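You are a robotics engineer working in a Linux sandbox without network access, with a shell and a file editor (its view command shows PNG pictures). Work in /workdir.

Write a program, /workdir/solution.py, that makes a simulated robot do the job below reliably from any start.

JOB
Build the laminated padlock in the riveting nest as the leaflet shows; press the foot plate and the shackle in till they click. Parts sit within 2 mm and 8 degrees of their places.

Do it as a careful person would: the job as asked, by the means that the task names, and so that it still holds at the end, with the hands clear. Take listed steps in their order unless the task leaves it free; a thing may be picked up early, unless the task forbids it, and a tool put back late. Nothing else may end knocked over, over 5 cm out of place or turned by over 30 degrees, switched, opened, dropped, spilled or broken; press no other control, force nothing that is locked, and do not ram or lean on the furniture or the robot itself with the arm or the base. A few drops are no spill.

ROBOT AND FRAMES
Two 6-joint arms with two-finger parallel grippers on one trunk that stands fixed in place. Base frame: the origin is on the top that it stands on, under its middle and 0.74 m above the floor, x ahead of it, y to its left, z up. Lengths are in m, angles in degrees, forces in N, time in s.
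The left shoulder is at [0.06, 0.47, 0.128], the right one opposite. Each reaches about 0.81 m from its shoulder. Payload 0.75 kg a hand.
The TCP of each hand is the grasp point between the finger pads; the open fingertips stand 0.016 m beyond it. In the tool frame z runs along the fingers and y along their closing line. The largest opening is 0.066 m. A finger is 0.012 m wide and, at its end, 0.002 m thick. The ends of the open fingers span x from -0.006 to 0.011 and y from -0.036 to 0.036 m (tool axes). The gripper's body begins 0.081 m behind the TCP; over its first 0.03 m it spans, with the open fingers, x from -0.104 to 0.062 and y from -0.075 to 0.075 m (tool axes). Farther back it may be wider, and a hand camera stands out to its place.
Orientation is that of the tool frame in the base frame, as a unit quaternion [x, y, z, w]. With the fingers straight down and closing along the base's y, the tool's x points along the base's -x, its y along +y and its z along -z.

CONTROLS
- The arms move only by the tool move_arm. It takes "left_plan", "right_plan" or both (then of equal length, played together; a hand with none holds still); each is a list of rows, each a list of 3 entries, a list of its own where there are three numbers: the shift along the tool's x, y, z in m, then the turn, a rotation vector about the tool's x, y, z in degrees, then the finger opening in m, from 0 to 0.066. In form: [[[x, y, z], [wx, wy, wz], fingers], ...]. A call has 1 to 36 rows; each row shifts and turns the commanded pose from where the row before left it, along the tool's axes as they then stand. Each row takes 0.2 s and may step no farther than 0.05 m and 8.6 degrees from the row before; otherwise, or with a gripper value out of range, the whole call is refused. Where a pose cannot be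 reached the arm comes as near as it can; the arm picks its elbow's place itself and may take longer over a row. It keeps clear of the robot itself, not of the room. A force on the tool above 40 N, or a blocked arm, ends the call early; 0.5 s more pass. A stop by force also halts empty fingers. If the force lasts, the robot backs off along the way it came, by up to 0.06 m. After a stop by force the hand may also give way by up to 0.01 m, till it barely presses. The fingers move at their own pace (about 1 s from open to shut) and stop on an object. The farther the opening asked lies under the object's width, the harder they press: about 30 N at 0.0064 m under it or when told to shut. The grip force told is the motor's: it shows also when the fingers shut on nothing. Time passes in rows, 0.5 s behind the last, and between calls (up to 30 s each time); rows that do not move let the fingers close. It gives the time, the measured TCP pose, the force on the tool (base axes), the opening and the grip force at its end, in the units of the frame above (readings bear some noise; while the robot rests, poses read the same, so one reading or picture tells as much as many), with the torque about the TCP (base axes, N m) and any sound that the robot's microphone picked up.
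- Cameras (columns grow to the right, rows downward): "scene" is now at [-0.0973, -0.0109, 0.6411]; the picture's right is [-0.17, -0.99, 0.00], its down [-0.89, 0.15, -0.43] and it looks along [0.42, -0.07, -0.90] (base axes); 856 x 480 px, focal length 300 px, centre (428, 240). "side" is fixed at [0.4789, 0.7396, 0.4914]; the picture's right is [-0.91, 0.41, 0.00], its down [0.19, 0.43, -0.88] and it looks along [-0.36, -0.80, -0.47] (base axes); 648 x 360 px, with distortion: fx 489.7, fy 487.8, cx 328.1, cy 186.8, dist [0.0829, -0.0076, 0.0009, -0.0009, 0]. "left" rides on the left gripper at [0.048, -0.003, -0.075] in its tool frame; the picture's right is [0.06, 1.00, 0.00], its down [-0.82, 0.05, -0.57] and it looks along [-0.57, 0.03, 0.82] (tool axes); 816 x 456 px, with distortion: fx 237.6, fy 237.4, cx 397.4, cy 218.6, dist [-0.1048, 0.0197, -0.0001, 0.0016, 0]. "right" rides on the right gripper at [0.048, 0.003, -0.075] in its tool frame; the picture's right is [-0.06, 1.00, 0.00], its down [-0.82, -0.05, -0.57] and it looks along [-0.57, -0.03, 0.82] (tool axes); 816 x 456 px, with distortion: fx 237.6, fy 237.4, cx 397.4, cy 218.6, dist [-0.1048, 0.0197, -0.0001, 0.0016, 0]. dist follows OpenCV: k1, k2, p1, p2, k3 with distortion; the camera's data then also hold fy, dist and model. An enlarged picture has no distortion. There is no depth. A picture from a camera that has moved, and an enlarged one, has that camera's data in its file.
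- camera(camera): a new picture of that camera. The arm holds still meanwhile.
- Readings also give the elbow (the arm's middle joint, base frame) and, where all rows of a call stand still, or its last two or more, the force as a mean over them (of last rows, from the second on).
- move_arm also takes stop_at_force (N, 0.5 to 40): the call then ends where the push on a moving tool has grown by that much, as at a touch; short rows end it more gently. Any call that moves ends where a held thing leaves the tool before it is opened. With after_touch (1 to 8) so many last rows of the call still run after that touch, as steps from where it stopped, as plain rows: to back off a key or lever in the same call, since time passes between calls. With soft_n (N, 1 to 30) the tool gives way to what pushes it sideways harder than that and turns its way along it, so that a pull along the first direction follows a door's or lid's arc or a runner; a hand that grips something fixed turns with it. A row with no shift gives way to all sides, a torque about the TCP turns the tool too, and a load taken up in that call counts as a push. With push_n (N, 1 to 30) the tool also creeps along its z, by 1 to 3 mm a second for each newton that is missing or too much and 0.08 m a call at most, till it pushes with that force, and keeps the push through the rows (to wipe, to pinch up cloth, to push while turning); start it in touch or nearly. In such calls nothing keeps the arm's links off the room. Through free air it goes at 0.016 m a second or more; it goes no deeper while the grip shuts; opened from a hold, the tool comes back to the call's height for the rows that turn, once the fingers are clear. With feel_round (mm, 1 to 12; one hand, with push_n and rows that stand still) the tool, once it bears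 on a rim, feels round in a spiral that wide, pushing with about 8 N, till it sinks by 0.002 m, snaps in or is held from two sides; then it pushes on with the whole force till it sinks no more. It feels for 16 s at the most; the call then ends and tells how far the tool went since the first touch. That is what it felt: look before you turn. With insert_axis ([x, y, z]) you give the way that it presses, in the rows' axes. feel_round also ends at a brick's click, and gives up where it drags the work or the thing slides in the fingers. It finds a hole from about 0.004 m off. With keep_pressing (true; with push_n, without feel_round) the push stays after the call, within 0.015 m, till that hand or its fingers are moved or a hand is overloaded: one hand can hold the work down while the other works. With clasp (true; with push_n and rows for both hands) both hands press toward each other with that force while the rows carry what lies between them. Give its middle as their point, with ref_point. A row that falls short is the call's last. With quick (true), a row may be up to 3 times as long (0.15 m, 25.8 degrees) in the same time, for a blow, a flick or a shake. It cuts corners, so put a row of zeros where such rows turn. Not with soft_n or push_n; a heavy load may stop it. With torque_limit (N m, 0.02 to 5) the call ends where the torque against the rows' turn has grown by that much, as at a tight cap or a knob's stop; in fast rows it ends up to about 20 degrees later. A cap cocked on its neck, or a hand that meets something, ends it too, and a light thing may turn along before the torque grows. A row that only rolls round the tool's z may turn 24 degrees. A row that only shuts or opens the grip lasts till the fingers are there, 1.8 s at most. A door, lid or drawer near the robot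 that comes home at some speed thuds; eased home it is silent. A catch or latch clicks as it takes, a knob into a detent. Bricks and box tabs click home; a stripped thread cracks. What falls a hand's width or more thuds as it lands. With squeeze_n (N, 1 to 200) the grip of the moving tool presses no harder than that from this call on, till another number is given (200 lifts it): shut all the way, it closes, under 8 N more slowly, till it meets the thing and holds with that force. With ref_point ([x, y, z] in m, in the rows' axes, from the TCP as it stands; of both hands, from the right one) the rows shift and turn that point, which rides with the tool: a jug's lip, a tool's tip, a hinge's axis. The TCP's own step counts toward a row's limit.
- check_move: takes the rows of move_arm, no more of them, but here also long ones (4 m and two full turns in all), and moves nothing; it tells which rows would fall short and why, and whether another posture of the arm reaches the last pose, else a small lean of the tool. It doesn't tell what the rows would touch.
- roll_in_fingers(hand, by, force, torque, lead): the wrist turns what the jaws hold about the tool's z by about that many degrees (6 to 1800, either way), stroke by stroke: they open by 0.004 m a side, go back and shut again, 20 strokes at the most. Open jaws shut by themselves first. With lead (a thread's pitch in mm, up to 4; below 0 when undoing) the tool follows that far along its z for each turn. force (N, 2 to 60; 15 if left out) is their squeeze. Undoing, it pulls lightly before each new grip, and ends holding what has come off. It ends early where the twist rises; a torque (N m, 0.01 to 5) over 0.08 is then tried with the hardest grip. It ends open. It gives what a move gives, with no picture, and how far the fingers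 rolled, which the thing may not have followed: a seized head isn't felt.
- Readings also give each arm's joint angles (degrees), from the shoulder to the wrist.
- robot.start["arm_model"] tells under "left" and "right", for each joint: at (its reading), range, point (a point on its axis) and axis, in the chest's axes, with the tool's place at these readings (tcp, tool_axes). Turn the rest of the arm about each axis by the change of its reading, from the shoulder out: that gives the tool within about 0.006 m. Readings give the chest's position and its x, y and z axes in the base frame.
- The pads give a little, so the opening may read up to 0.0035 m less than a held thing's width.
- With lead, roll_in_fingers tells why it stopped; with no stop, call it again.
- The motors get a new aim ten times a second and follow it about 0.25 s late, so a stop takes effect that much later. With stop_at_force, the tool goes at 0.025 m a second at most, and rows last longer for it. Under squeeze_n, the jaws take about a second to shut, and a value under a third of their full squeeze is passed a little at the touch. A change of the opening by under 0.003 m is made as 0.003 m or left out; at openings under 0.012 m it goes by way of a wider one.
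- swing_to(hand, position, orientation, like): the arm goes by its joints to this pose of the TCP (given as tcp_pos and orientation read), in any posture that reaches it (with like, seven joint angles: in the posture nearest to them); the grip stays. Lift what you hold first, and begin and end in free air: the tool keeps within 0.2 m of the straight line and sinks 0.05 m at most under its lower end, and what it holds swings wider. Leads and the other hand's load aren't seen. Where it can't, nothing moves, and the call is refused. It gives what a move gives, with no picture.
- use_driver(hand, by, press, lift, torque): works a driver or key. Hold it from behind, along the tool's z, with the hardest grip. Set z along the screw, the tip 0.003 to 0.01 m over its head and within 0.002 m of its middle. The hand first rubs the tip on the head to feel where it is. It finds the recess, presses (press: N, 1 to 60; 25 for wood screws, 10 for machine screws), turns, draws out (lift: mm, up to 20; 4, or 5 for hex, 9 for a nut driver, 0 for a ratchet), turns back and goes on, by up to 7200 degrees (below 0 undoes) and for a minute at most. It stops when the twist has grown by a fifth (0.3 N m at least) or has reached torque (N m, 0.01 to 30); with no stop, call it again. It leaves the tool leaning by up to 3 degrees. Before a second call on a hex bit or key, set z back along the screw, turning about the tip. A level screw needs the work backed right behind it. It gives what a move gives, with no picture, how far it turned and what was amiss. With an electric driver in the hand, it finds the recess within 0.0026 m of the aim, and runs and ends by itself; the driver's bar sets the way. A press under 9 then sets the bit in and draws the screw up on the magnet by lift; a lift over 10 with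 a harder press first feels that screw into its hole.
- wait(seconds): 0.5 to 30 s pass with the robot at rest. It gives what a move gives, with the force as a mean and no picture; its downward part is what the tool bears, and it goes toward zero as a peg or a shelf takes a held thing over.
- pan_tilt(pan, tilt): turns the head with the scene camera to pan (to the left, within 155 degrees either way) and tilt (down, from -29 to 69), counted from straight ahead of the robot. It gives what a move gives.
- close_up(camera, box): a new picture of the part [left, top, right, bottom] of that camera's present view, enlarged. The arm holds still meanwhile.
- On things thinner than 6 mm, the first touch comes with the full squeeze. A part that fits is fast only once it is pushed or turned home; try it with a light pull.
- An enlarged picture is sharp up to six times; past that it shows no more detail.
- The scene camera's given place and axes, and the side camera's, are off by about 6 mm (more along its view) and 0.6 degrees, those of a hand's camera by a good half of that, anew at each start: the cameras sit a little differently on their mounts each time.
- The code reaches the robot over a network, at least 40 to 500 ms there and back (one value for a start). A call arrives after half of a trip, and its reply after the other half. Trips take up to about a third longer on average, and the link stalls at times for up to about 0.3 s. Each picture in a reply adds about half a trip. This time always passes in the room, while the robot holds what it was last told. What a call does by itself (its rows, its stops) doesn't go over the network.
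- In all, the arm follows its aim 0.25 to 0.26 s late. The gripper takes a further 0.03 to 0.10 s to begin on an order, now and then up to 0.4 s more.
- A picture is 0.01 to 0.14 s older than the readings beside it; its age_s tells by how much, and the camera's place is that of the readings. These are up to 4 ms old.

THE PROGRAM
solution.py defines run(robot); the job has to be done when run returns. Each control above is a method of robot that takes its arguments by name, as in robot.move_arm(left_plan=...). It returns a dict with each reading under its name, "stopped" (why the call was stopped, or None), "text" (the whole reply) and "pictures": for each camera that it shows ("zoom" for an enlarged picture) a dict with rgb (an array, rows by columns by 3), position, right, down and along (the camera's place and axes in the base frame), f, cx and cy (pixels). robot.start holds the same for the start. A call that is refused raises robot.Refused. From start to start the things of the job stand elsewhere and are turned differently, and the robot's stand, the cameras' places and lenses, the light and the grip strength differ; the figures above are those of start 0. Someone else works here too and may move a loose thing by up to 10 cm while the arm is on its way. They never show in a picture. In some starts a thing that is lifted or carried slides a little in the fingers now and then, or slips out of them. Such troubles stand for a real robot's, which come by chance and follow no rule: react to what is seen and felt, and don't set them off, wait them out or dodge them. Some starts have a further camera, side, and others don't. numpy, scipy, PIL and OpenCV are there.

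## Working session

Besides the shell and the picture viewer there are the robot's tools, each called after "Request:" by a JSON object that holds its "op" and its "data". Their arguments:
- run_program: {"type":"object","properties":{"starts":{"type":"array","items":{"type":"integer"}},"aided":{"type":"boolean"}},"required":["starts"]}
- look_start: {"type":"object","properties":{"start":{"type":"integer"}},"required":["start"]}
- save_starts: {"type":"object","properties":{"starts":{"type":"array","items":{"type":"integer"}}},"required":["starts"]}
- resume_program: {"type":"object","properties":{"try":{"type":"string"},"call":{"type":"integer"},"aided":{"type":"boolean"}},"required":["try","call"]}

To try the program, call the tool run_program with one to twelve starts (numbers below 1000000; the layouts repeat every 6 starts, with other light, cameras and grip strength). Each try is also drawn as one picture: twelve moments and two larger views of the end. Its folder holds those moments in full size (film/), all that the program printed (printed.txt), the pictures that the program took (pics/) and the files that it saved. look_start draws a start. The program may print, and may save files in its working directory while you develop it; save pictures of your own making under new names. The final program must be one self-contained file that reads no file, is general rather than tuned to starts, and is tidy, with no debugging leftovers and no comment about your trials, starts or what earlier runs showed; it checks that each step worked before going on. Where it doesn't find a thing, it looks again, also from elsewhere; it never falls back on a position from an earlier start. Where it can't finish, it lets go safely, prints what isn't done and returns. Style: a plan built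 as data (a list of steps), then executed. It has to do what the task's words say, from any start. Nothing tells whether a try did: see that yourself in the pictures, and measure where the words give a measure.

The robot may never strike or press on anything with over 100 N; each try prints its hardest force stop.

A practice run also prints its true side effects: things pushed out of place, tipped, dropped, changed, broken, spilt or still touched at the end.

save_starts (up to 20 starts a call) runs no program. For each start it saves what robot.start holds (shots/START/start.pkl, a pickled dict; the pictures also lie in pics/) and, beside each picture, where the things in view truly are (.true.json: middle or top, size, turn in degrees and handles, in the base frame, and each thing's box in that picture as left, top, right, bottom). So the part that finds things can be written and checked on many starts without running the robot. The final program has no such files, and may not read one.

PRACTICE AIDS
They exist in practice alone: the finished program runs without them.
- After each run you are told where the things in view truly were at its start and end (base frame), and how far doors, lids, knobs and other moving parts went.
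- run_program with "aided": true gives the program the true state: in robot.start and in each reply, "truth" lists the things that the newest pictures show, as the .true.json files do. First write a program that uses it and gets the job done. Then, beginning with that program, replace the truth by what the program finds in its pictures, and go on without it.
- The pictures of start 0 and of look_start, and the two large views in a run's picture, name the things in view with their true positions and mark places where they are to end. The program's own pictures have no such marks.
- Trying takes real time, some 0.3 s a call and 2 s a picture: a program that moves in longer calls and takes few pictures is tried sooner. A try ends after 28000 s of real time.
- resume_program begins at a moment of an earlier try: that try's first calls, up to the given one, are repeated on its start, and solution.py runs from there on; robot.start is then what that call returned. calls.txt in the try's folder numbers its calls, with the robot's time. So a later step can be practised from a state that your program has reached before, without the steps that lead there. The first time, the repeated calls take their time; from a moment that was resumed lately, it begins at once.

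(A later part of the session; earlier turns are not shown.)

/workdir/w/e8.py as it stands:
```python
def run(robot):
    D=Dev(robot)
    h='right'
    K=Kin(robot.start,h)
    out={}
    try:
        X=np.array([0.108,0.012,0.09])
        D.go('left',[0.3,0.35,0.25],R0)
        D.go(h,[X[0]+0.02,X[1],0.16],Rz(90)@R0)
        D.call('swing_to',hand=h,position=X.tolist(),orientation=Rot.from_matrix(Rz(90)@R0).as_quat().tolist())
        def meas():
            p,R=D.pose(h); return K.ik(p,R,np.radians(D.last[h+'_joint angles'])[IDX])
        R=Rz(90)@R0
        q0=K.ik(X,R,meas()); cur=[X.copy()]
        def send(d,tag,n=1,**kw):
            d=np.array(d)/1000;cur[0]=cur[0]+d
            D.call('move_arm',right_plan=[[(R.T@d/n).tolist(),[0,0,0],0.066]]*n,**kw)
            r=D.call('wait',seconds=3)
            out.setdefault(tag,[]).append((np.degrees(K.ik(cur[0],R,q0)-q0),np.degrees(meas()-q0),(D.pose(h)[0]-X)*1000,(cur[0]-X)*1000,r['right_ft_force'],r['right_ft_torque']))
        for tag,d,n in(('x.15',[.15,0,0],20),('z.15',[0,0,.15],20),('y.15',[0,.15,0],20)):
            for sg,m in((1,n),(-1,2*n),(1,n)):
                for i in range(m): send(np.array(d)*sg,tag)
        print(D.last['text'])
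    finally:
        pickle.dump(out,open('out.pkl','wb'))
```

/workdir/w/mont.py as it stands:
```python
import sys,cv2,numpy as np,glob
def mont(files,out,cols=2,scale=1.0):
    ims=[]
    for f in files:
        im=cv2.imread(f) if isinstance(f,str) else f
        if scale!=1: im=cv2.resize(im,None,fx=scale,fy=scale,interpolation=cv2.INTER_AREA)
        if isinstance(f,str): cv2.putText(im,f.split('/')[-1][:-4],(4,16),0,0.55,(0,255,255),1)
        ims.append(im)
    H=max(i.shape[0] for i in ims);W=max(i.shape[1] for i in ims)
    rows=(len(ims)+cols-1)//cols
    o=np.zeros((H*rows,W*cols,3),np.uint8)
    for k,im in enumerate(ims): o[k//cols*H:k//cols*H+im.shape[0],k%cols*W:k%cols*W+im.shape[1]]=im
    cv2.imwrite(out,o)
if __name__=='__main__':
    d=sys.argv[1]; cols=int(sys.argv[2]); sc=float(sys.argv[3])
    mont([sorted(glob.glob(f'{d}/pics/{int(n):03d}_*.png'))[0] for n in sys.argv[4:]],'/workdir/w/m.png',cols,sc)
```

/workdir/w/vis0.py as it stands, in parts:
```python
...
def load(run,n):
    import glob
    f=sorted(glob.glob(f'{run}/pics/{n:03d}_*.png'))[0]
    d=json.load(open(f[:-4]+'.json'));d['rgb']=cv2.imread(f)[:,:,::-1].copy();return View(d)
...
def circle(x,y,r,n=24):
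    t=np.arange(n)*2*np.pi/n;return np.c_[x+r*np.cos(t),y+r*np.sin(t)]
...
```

View /workdir/w/m.png

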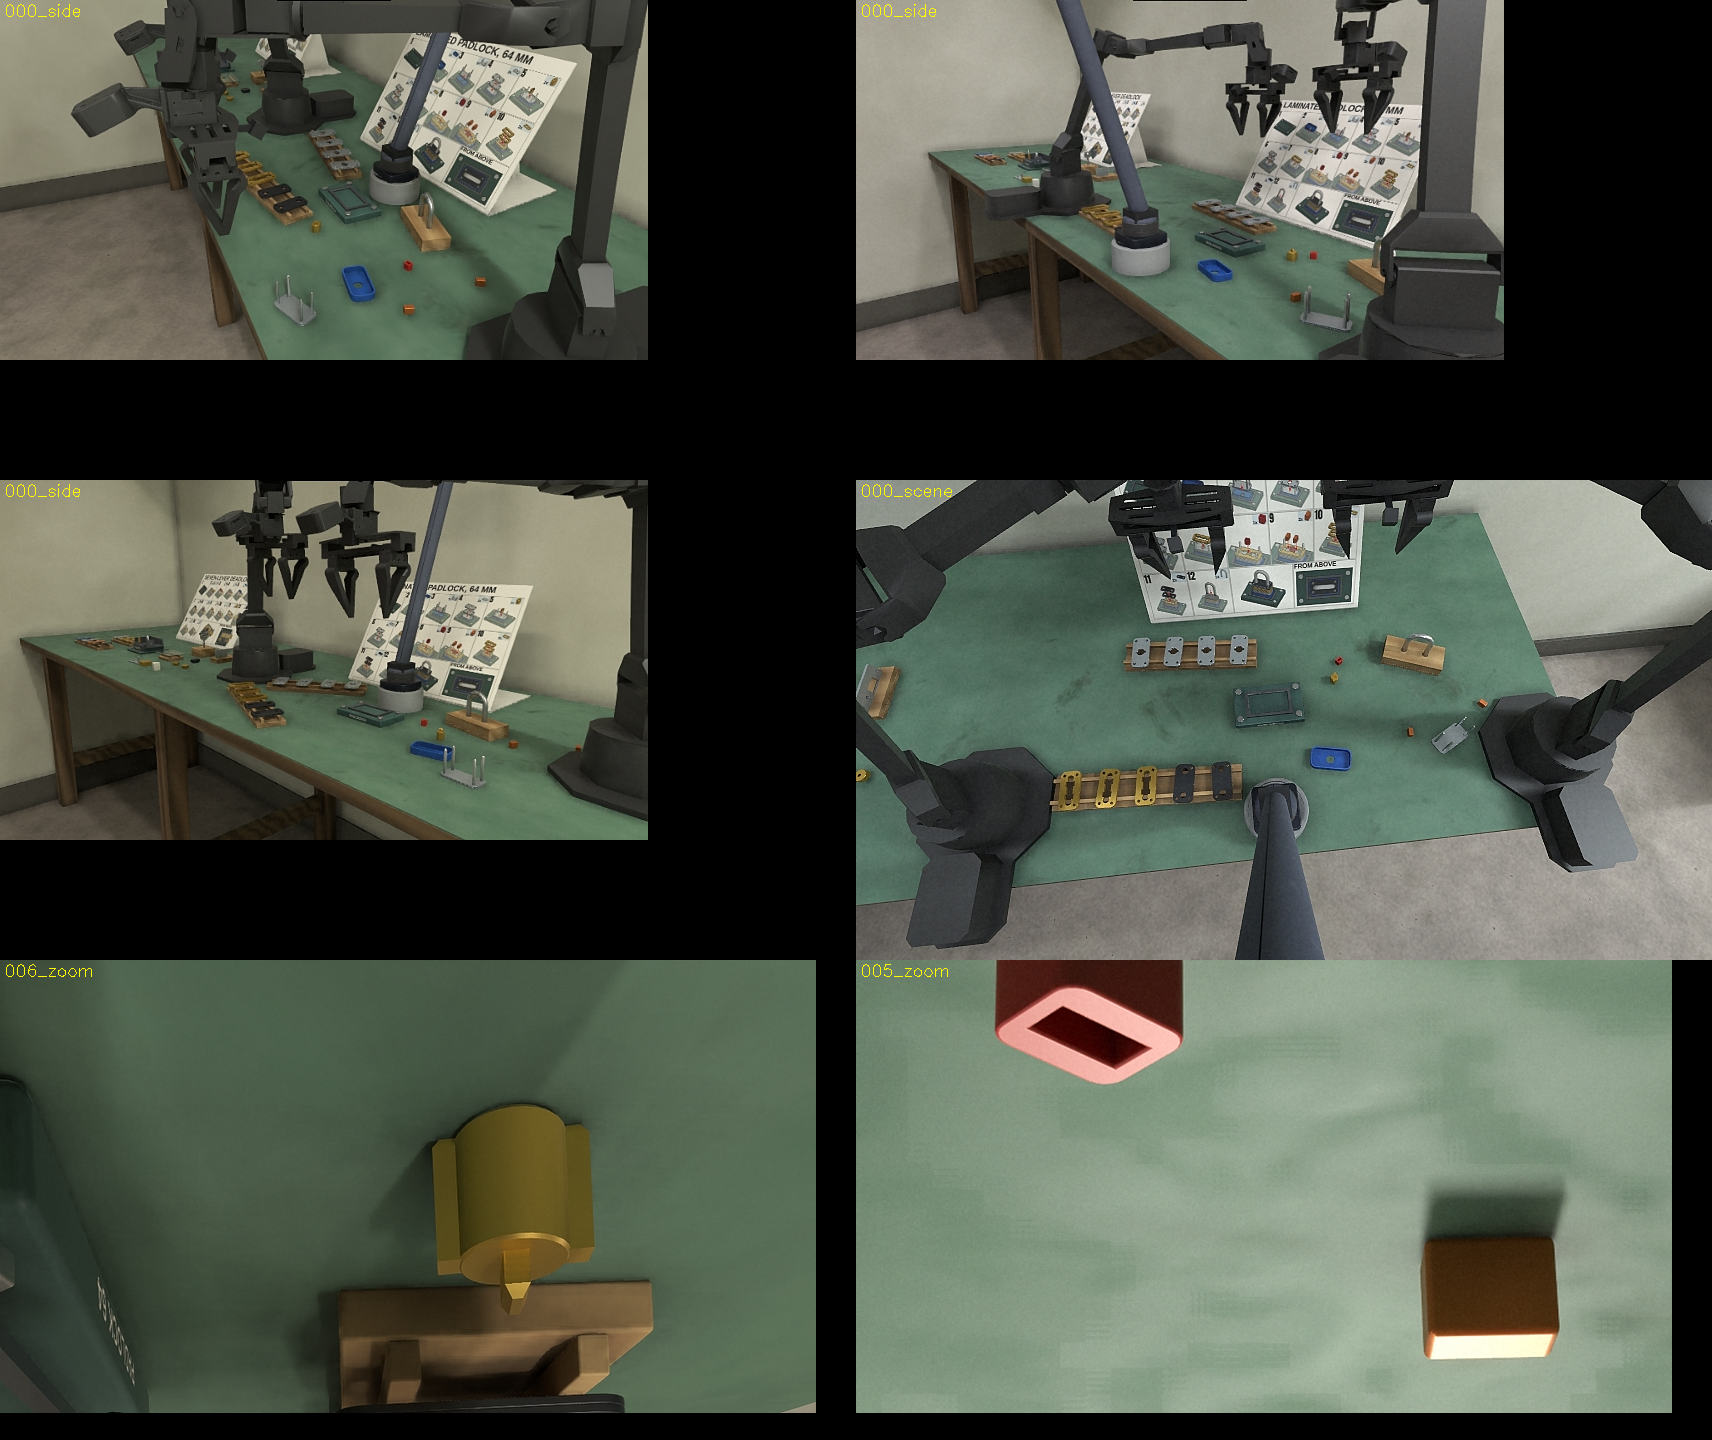

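```bash
mkdir -p /workdir/src && cd /workdir && cat > src/a_geom.py <<'EOF'
"""Builds the laminated padlock in the riveting nest.

Lengths are in mm and angles in degrees. A pose is a 4 x 4 matrix. A part's frame lies in
the middle of its underside, with z up and x along the lock. A hand's frame lies between
its fingertips, with z up the fingers, x toward its camera and y along the closing line.
"""
from dataclasses import dataclass

import cv2
import numpy as np
from scipy.spatial import ConvexHull
from scipy.spatial.transform import Rotation


# ---------------------------------------------------------------- geometry

def frame(place=(0, 0, 0), turn=(0, 0, 0)):
    """The pose with this place and this rotation vector."""
    pose = np.eye(4)
    pose[:3, :3] = cv2.Rodrigues(np.radians(np.array(turn, float)))[0]
    pose[:3, 3] = place
    return pose


def upright(x=0.0, y=0.0, z=0.0, yaw=0.0):
    return frame((x, y, z), (0, 0, yaw))


def from_axes(axes, place):
    pose = frame(place)
    pose[:3, :3] = Rotation.from_matrix(axes).as_matrix()
    return pose


def inverse(pose):
    return np.linalg.inv(pose)


def carry(pose, points):
    return np.asarray(points, float) @ pose[:3, :3].T + pose[:3, 3]


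def twist(pose):
    """Place and rotation vector of a pose, as six numbers."""
    return np.r_[pose[:3, 3], Rotation.from_matrix(pose[:3, :3]).as_rotvec(degrees=True)]


def gap(pose, goal):
    """Shift and turn from one pose to another, in the axes that both are given in."""
    return np.r_[goal[:3, 3] - pose[:3, 3], twist(goal @ inverse(pose))[3:]]


def yaw_of(pose):
    return np.degrees(np.arctan2(pose[1, 0], pose[0, 0]))


def tilt_of(pose):
    return np.degrees(np.arccos(np.clip(pose[2, 2], -1, 1)))


def wrap(angle, period=360):
    return (angle + period / 2) % period - period / 2


def unit(vectors):
    return vectors / (np.linalg.norm(vectors, axis=-1, keepdims=True) + 1e-12)


def corners(low, high):
    return np.array([(x, y, z) for x in (low[0], high[0]) for y in (low[1], high[1])
                     for z in (low[2], high[2])], float)


def hidden(points, eye, solids):
    """Which points lie behind one of the convex solids (given by their corners)."""
    out = np.zeros(len(points), bool)
    for solid in solids:
        faces = ConvexHull(solid).equations
        rate = (eye - points) @ faces[:, :3].T + 1e-12
        cross = -(points @ faces[:, :3].T + faces[:, 3]) / rate
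        enter = np.where(rate < 0, cross, 0).max(axis=1)
        out |= enter < np.where(rate > 0, cross, 1).min(axis=1)
    return out


EOF
cat > src/b_shapes.py <<'EOF'
# ---------------------------------------------------------------- what the things look like
# An edge sample is a row: point (3), direction (3), normal of the face that has to look at
# the camera (3), radius (1; not zero for the outline of a round bar along that direction).

def outline(a, b, r=0.0, x=0.0, y=0.0, step=1.0):
    """Points and directions round a rounded rectangle with half sides a and b."""
    arc = np.linspace(0, np.pi / 2, 16)
    ring = np.vstack([np.c_[x + sx * (a - r) + r * np.cos(arc + k * np.pi / 2),
                            y + sy * (b - r) + r * np.sin(arc + k * np.pi / 2)]
                      for k, (sx, sy) in enumerate([(1, 1), (-1, 1), (-1, -1), (1, -1)])])
    legs = np.roll(ring, -1, axis=0) - ring
    run = np.r_[0, np.cumsum(np.linalg.norm(legs, axis=1))]
    count = 4 * max(3, round(run[-1] / step / 4))
    at = (np.arange(count) + 0.5) * run[-1] / count
    leg = np.searchsorted(run, at) - 1
    along = unit(legs[leg])
    return ring[leg] + along * (at - run[leg])[:, None], along


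def depth_in(points, a, b, r=0.0, x=0.0, y=0.0):
    over = np.abs(points - (x, y)) - (a - r, b - r)
    return r - np.linalg.norm(np.maximum(over, 0), axis=1) - np.minimum(over.max(axis=1), 0)


def rim(z, *boxes, step=1.0, side=False):
    """The level edge round the union of rounded rectangles; with side, as a lower edge."""
    rows = []
    for box in boxes:
        points, along = outline(*box, step=step)
        free = np.all([depth_in(points, *other) < 0.01 for other in boxes], axis=0)
        flat = np.zeros(len(points))
        normal = np.c_[along[:, 1], -along[:, 0], flat] if side else np.c_[flat, flat, flat + 1]
        rows.append(np.c_[points, flat + z, along, flat, normal, flat][free])
    return np.vstack(rows)


def disc(r, x=0.0, y=0.0):
    return r, r, r, x, y


def bar(path, r, normal=(0, 0, 0)):
    """Both outlines of a round bar; with a normal, of the quarter that faces that way."""
    along = unit(np.gradient(path, axis=0))
    return np.vstack([np.c_[path, along, np.tile(np.r_[normal, side * r], (len(path), 1))]
                      for side in (1, -1)])


def uprights(a, b, r, low, high, step=1.0, quarter=True):
    """Upright bars in the four corners of a rounded rectangle."""
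    z = np.arange(low + step / 2, high, step)
    return np.vstack([bar(np.c_[0 * z + sx * (a - r), 0 * z + sy * (b - r), z], r,
                          quarter * unit(np.array([sx, sy, 0.0])))
                      for sx in (1, -1) for sy in (1, -1)])


@dataclass
class Shape:
    size: tuple         # length along the lock, width, height
    level: float        # height of its plainest face
    colour: str
    spots: list         # points that show its colour
    edges: np.ndarray

    def box(self, margin=0.0):
        a, b, h = self.size
        return corners((-a / 2 - margin, -b / 2 - margin, 0), (a / 2 + margin, b / 2 + margin, h))

    def seen_from(self, eye):
        """Points and directions of the edges that face an eye."""
        points, along, normal, radius = np.split(self.edges, [3, 6, 9], axis=1)
        sight = unit(eye - points)
        across = unit(np.cross(along, sight))
        facing = np.where(radius[:, 0] == 0, (normal * sight).sum(axis=1) > 0.15,
                          (normal * across * np.sign(radius)).sum(axis=1)
                          >= 0.7 * np.linalg.norm(normal, axis=1))
        return (points + radius * across)[facing], along[facing]


def mirrored(*points):
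    return [(sx * x, sy * y, z) for x, y, z in points for sx in (1, -1) for sy in (1, -1)]


BLANK = (32, 16, 8)
RIVETS = [(x, y) for x in (25, -25) for y in (10, -10)]
BORE = [disc(7.3), (2.5, 9.9)]
POCKETS = [(7, 5.2), (20, 3.9), (4.2, 7.2, 0, 10.4), (4.2, 7.2, 0, -10.4), disc(5.1, 20), disc(5.1, -20)]
LEG_HOLES = [disc(5.1, 20), disc(5.1, -20)]


def plate(colour, cutouts):
    return Shape((64, 32, 4), 4, colour, mirrored((8, 13, 4), (17, 11, 4), (28.5, 3, 4)), np.vstack(
        [rim(4, BLANK, step=1.5), rim(4, *cutouts), rim(4, *[disc(2.5, *at) for at in RIVETS])]))


def rivets(low):
    return np.vstack([rim(43, *[disc(1.1, *at) for at in RIVETS]),
                      uprights(27.2, 12.2, 2.2, low, 41, step=3, quarter=False)])


def bow():
    arc, leg = np.radians(np.arange(2, 180, 4)), np.arange(22, 48.5, 1.5)
    return bar(np.vstack([np.c_[0 * leg + 20, 0 * leg, leg],
                          np.c_[20 * np.cos(arc), 0 * arc, 49 + 20 * np.sin(arc)],
                          np.c_[0 * leg - 20, 0 * leg, leg[::-1]]]), 4.75)


CORE = [disc(6.9), (2, 9.5)]
SHAPES = {
    "nest": Shape((120, 74, 16), 16, "dark", mirrored((20, 22.5, 16), (38.5, 10, 16)), np.vstack(
        [rim(16, (41, 25), step=2), rim(16, (36, 20), step=2),
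         rim(14, *[disc(4.2, x, y) for x in (52, -52) for y in (27, -27)], step=2)])),
    "bumper": Shape((69, 37, 12), 12, "blue", mirrored((15, 4, 2), (20, 17.4, 12)), np.vstack(
        [rim(11.8, (34.3, 18.3, 10.3), step=1.5), rim(11.8, (32.4, 16.4, 8.4), step=1.5)])),
    "foot plate": Shape((64, 32, 43), 3, "grey", mirrored((4, 4, 3), (12, 10, 3), (18, 3, 3)),
                        np.vstack([rim(3, BLANK), rivets(6)])),
    "bore plate": plate("grey", BORE),
    "latch plate": plate("gold", POCKETS),
    "shackle plate": plate("dark", LEG_HOLES),
    "core": Shape((14, 19, 21), 16, "gold", mirrored((1, 4, 16), (4, 3, 16)), np.vstack(
        [rim(15.7, *CORE, step=0.6), rim(0.8, *CORE, step=0.6, side=True),
         uprights(2, 9.5, 0.05, 1, 15, step=0.8)])),
    "cam": Shape((12, 10, 11), 11, "red", mirrored((2, 3.4, 11), (5, 1, 11)), np.vstack(
        [rim(10.9, (5.9, 4.9, 1.9), step=0.5), rim(11, (4, 1.75), step=0.5),
         rim(0.1, (5.9, 4.9, 1.9), step=0.5, side=True), uprights(6, 5, 2, 1, 10, step=0.6)])),
    "dog": Shape((8, 14, 11), 11, "orange", mirrored((2, 2, 11), (2, 5, 11)), np.vstack(
        [rim(10.8, (3.8, 6.8, 0.5), step=0.5), rim(0.2, (3.8, 6.8, 0.5), step=0.5, side=True),
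         uprights(4, 7, 0.7, 1, 10, step=0.6)])),
    "shackle": Shape((50, 10, 74), 50, "any", [(0, 0, 74)], bow()),
}


def finger(opening, side, margin=0.0):
    """Corners of one finger in the hand's frame."""
    inner = opening / 2 - 0.15
    return np.array([(x + np.sign(x) * margin, side * (inner + y), z)
                     for z, xs, ys in ((-margin, (-5, 5), (-margin, 1.7 + margin)),
                                       (60, (-26.6, 16.4), (6 - margin, 28.7 + margin)))
                     for x in xs for y in ys])


def fingers(opening):
    """The edges of both fingers that their camera sees against the background."""
    rows = []
    for side in (1, -1):
        c = finger(opening, side)
        for start, end, share, count in ((c[0], c[2], 1, 14), (c[0], c[4], 0.45, 24), (c[3], c[7], 0.4, 24)):
            points = start + np.linspace(0.1, 0.9, count)[:, None] * share * (end - start)
            rows.append(np.c_[points, np.tile(np.r_[unit(end - start), 0, 0, 1, 0], (count, 1))])
    spots = [(0, side * (opening / 2 + 3), 12) for side in (1, -1)]
    return Shape((24, opening + 20, 20), 0, "dark", spots, np.vstack(rows))


EOF
cat > src/c_vision.py <<'EOF'
# ---------------------------------------------------------------- finding a shape in a picture

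HUES = {"blue": (218, 25), "red": (0, 10), "orange": (23, 10), "gold": (43, 11)}


def colour_match(rgb, colour):
    """How well pixels agree with a colour's name, from 0 to 1."""
    hue, strength, _ = cv2.split(cv2.cvtColor(rgb.astype(np.float32), cv2.COLOR_RGB2HSV))
    if colour in HUES:
        middle, spread = HUES[colour]
        return np.exp(-0.5 * (wrap(hue - middle) / spread) ** 4) * np.clip(4 * strength - 0.8, 0, 1)
    if colour == "any":
        return np.ones_like(hue)
    return np.clip(2 - 7 * strength, 0, 1)


@dataclass
class Match:
    pose: np.ndarray    # of the shape, in the camera's frame
    score: float        # share of its edges that are there


class View:
    """An undistorted picture. Poses and solids are given in the camera's frame."""

    def __init__(self, picture):
        self.rgb = np.ascontiguousarray(picture["rgb"])
        self.focal, self.centre = picture["f"], np.array([picture["cx"], picture["cy"]], float)
        level = max(float(np.median(self.rgb)), 30.0)
        self.tone = cv2.GaussianBlur(np.sqrt(self.rgb.astype(np.float32) * (90 / level) + 6), (0, 0), 0.8)

    def pixels(self, points):
        return points[..., :2] / points[..., 2:] * self.focal + self.centre

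    def inside(self, pixels):
        return np.all((pixels > 2) & (pixels < np.array(self.rgb.shape[1::-1]) - 3), axis=-1)

    @staticmethod
    def sample(image, pixels):
        return cv2.remap(image, pixels.astype(np.float32), None, cv2.INTER_LINEAR,
                         borderMode=cv2.BORDER_REPLICATE)

    def search(self, shape, guess, reach, yaws, cell, solids=(), count=1):
        """The best placings of a shape within reach of a guess, in the plane it stands on."""
        eye = inverse(guess)[:3, 3]

        def flatten(points):
            return (eye + (points - eye) * (shape.level - eye[2]) / (points[:, 2:] - eye[2]))[:, :2] / cell

        stencils = []
        for yaw in yaws:
            turn = upright(yaw=yaw)
            points, along = shape.seen_from(carry(inverse(turn), eye))
            at, ahead = flatten(carry(turn, points)), flatten(carry(turn, points + 0.1 * along))
            normal = (unit(ahead - at) @ (1j, -1)) ** 2
            stencils.append((np.rint(at).astype(int), normal, np.rint(flatten(carry(turn, shape.spots))).astype(int)))
        pad = max(np.abs(np.vstack([at, spots])).max() for at, _, spots in stencils) + 1
        steps = int(np.ceil(reach / cell))
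        x, y = np.meshgrid(*2 * [np.arange(-steps - pad, steps + pad + 1) * cell])
        plane = carry(guess, np.dstack([x, y, 0 * x + shape.level]))
        pixels = self.pixels(plane)
        blur = 0.4 * cell * self.focal / guess[2, 3]
        tone = self.sample(cv2.GaussianBlur(self.tone, (0, 0), blur) if blur > 0.8 else self.tone, pixels)
        slope = ((np.gradient(tone, axis=1) + 1j * np.gradient(tone, axis=0)) ** 2).sum(axis=2)
        shown = self.inside(pixels) & ~hidden(plane.reshape(-1, 3), np.zeros(3), solids).reshape(x.shape)
        slope *= shown / (np.abs(slope) + 0.06)
        field = cv2.GaussianBlur(np.dstack([slope.real, slope.imag]).astype(np.float32), (0, 0), 0.8)
        tint = np.where(shown, colour_match(self.sample(self.rgb, pixels), shape.colour), 0.5)
        scores, side = [], 2 * steps + 1
        for at, normal, spots in stencils:
            stencil = np.zeros((2 * pad + 1, 2 * pad + 1, 2), np.float32)
            np.add.at(stencil, (at[:, 1] + pad, at[:, 0] + pad), np.c_[normal.real, normal.imag] / len(at))
            colour = np.mean([tint[v:v + side, u:u + side] for u, v in spots + pad], axis=0)
            scores.append(cv2.matchTemplate(field, stencil, cv2.TM_CCORR) * (0.4 + 0.6 * colour))
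        scores, found = np.array(scores), []
        apart = int(min(shape.size[:2]) / 2 / cell)
        for _ in range(count):
            k, v, u = np.unravel_index(np.argmax(scores), scores.shape)
            place = upright((u - steps) * cell, (v - steps) * cell, 0, yaws[k])
            found.append(Match(guess @ place, float(scores[k, v, u])))
            scores[:, max(v - apart, 0):v + apart + 1, max(u - apart, 0):u + apart + 1] = 0
        return found

    def edge_offsets(self, pixels, normals, reach):
        """Distance along each normal to the likeliest edge, and how plain that edge is."""
        steps = np.arange(-reach - 1, reach + 2)
        line = pixels[:, None] + normals[:, None] * steps[:, None]
        tone = sum(self.sample(self.tone, line + k * normals[:, None, ::-1] * (1, -1)) for k in (-2, 0, 2))
        slope = np.linalg.norm(tone[:, 2:] - tone[:, :-2], axis=2) / 6
        before, here, after = slope[:, :-2], slope[:, 1:-1], slope[:, 2:]
        peaks = np.sqrt(here) * (here > before) * (here >= after)
        best = np.argmax(peaks * np.exp(-0.5 * (steps[2:-2] / (0.6 * reach)) ** 2), axis=1)
        a, b, c, peak = (values[np.arange(len(best)), best] for values in (before, here, after, peaks))
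        offset = steps[2:-2][best] + np.clip(0.5 * (a - c) / np.minimum(a - 2 * b + c, -1e-6), -0.5, 0.5)
        return offset, (peak > 0) * b ** 2 / (b ** 2 + 0.1 ** 2)

    def refine(self, shape, pose, spread, slack, solids=()):
        """Fits a shape's edges, which lie within slack (mm) of the picture's.

        spread tells how far the pose may be off: three lengths and three angles in its own frame.
        """
        first, stiffness = pose, np.diag(1 / np.array(spread, float) ** 2)
        scale = self.focal / pose[2, 3]
        for reach in np.rint(np.geomspace(max(slack * scale, 4), 3, 7)).astype(int):
            points, along = shape.seen_from(inverse(pose)[:3, 3])
            seen = carry(pose, points)
            keep = self.inside(self.pixels(seen)) & ~hidden(seen, np.zeros(3), solids)
            if keep.sum() < 16:
                return Match(first, 0.0)
            points, along = points[keep], along[keep]
            pixels = self.pixels(seen[keep])
            normals = unit(self.pixels(carry(pose, points + 0.01 * along)) - pixels)[:, ::-1] * (1, -1)
            offset, plain = self.edge_offsets(pixels, normals, reach)
            targets = pixels + normals * offset[:, None]
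            for _ in range(3):
                seen = carry(pose, points)
                miss = ((targets - self.pixels(seen)) * normals).sum(axis=1)
                pull = np.c_[normals, -(normals * seen[:, :2]).sum(axis=1) / seen[:, 2]]
                pull = (pull * self.focal / seen[:, 2:]) @ pose[:3, :3]
                jacobian = np.c_[pull, np.radians(np.cross(points, pull))]
                noise = max(reach / 3, 0.1 * scale)
                weight = plain / (1 + (miss / noise) ** 2) ** 2 / (3 * noise) ** 2
                step = np.linalg.solve(jacobian.T @ (jacobian * weight[:, None]) + stiffness,
                                       jacobian.T @ (weight * miss) - stiffness @ twist(inverse(first) @ pose))
                pose = pose @ frame(step[:3], step[3:])
        return Match(pose, float(np.mean(plain * (np.abs(miss) < max(1.2, 0.2 * scale)))))


EOF
cat > w/lib.py <<'EOF'
import sys,glob,json,pickle,os
sys.path.insert(0,'/workdir/w')
from mont import mont
from plot import plot
for f in sorted(glob.glob('/workdir/src/[a-e]_*.py')): exec(compile(open(f).read(),f,'exec'))
np.set_printoptions(precision=2,suppress=True,linewidth=200)
def loadpic(f):
    d=json.load(open(f[:-4]+'.json'));d['rgb']=cv2.imread(f)[:,:,::-1].copy();v=View(d)
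    v.cam=from_axes(np.c_[d['right'],d['down'],d['along']],np.array(d['position'])*1000);v.file=f
    return v
def load(run,n): return loadpic(sorted(glob.glob(f'{run}/pics/{n:03d}_*.png'))[0])
def draw(v,shape,pose,im=None,col=(0,0,255),solids=(),up=1):
    if im is None: im=cv2.resize(v.rgb[:,:,::-1].copy(),None,fx=up,fy=up,interpolation=cv2.INTER_CUBIC)
    P=carry(pose,shape.seen_from(inverse(pose)[:3,3])[0]);P=P[~hidden(P,np.zeros(3),solids)]
    for u in (v.pixels(P)+.5)*up-.5: cv2.circle(im,(int(round(u[0]*16)),int(round(u[1]*16))),14,col,-1,cv2.LINE_AA,4)
    return im
def crop(v,im,shape,pose,size=400,up=1):
    u=v.pixels(carry(pose,shape.box(2)))*up;c=(u.min(0)+u.max(0))/2;h=(u.max(0)-u.min(0)).max()/2
    M=np.array([[size/2/h,0,size/2-c[0]*size/2/h],[0,size/2/h,size/2-c[1]*size/2/h]])
    return cv2.warpAffine(im,M,(size,size),flags=cv2.INTER_AREA if h>size/2 else cv2.INTER_LINEAR)
def label(im,t):
    cv2.putText(im,t,(4,16),0,0.5,(0,255,255),1);return im
EOF
cat > w/t1.py <<'EOF'
from lib import *
import time
T={'bumper':(198,227,0,78,(7,9)),'foot plate':(304,237,0,111,(15,18)),'core':(198,64,0,108,(24,26)),'cam':(106,221,0,103,(32,34)),'dog':(159,305,0,73,(40,43)),'shackle':(25,144,6,77,(49,51)),
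'bore plate':(25,-305,18,175,(58,61)),'latch plate':(260,-254,18,-167,(67,69)),'shackle plate':(229,-71,18,-173,(75,78)),'nest':(108,12,0,90,(84,86))}
ims=[]
for k,(x,y,z,yaw,ns) in T.items():
    for n in ns:
        v=load('runs/003_start0',n);S=SHAPES[k];g=inverse(v.cam)@upright(x,y,z,yaw)
        t=time.time()
        m=v.search(S,g,28,np.arange(-12,13,3),1.0 if S.size[0]>30 else 0.6)[0];t1=time.time()
        r=v.refine(S,m.pose,(5,5,8,4,4,4),4 if S.size[0]>30 else 1.5)
        print(k,n,'%.2f %.2f'%(m.score,r.score),twist(inverse(g)@m.pose),twist(inverse(g)@r.pose),'%.2f %.2f'%(t1-t,time.time()-t1))
        ims.append(label(crop(v,draw(v,S,r.pose,up=2),S,r.pose,380,2),k))
mont(ims,'w/m.png',5)
EOF
python3 w/t1.py
```

```text
bumper 7 0.88 0.98 [-6. 11.  0.  0.  0.  9.] [-7.19 12.18 -4.86  2.93  2.12  7.8 ] 0.03 0.01
bumper 9 0.68 0.76 [-1. 17.  0.  0.  0.  9.] [-0.86 17.11 -8.17 -1.58  0.81  7.56] 0.03 0.01
foot plate 15 0.51 0.66 [-5. 15.  0. -0.  0.  6.] [-6.66 15.55 -4.39  0.93  1.44  6.59] 0.03 0.01
foot plate 18 0.42 0.67 [ 0. 18.  0. -0. -0.  6.] [ 0.45 17.83 -9.46 -0.58  0.35  6.  ] 0.02 0.01
core 24 0.57 0.94 [ 0.6 11.4 -0.   0.   0.   9. ] [-0.7  13.04 -4.11  5.29  0.93  7.45] 0.03 0.01
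core 26 0.53 0.80 [ 2.4 10.8 -0.  -0.   0.   3. ] [ 2.66 11.29 -4.27 -0.13  0.66  4.92] 0.02 0.01
cam 32 0.70 0.90 [ 2.4 13.2  0.  -0.  -0.   6. ] [-0.65 14.98 -6.8   3.22 -0.53  7.75] 0.02 0.01
cam 34 0.75 0.89 [ 3.  16.8  0.  -0.  -0.   9. ] [ 3.2  17.77 -6.24  0.88  1.54  8.8 ] 0.02 0.01
dog 40 0.72 0.95 [-7.8 12.   0.   0.   0.   9. ] [-11.53  13.46  -7.25   1.22   2.27   8.01] 0.02 0.01
dog 43 0.61 0.67 [-0.6 19.8  0.   0.  -0.   3. ] [-0.59 20.55 -7.96 -0.03  0.    2.77] 0.03 0.01
shackle 49 0.77 0.32 [-6. 18.  0. -0.  0.  6.] [-4.9  20.96 -0.01  3.36 -0.54  4.94] 0.02 0.01
shackle 51 0.68 0.35 [-1. 19. -0. -0.  0.  6.] [-1.01 19.62 -2.58  1.1   0.64  4.39] 0.02 0.01
bore plate 58 0.67 1.00 [11.  5.  0.  0.  0. -6.] [11.27  5.41  0.84  0.02 -3.17 -4.88] 0.02 0.01
bore plate 61 0.65 0.99 [11.  5.  0.  0.  0. -6.] [11.48  4.55  1.45 -0.11 -3.21 -4.92] 0.02 0.01
latch plate 67 0.68 1.00 [ 5. -3.  0. -0.  0. -6.] [ 5.99 -3.33  1.61 -2.81 -1.85 -5.01] 0.02 0.01
latch plate 69 0.60 0.95 [ 3. -6.  0. -0.  0. -6.] [ 2.48 -5.68  3.91 -1.64 -1.13 -5.06] 0.02 0.01
shackle plate 75 0.58 0.89 [ 6. -1.  0. -0. -0. -3.] [ 6.71 -0.83  0.8  -1.97 -2.28 -4.52] 0.03 0.01
shackle plate 78 0.46 0.92 [ 3. -4. -0. -0. -0. -6.] [ 3.18 -3.84  6.71 -1.82 -2.38 -4.52] 0.02 0.01
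nest 84 0.57 0.90 [-9.  9.  0.  0. -0. -3.] [-9.05  9.85  4.31  3.35 -0.76 -3.75] 0.03 0.02
nest 86 0.56 0.63 [-7.  5.  0.  0.  0. -3.] [-6.99  4.55  0.19  1.63 -2.75 -1.74] 0.03 0.01
```

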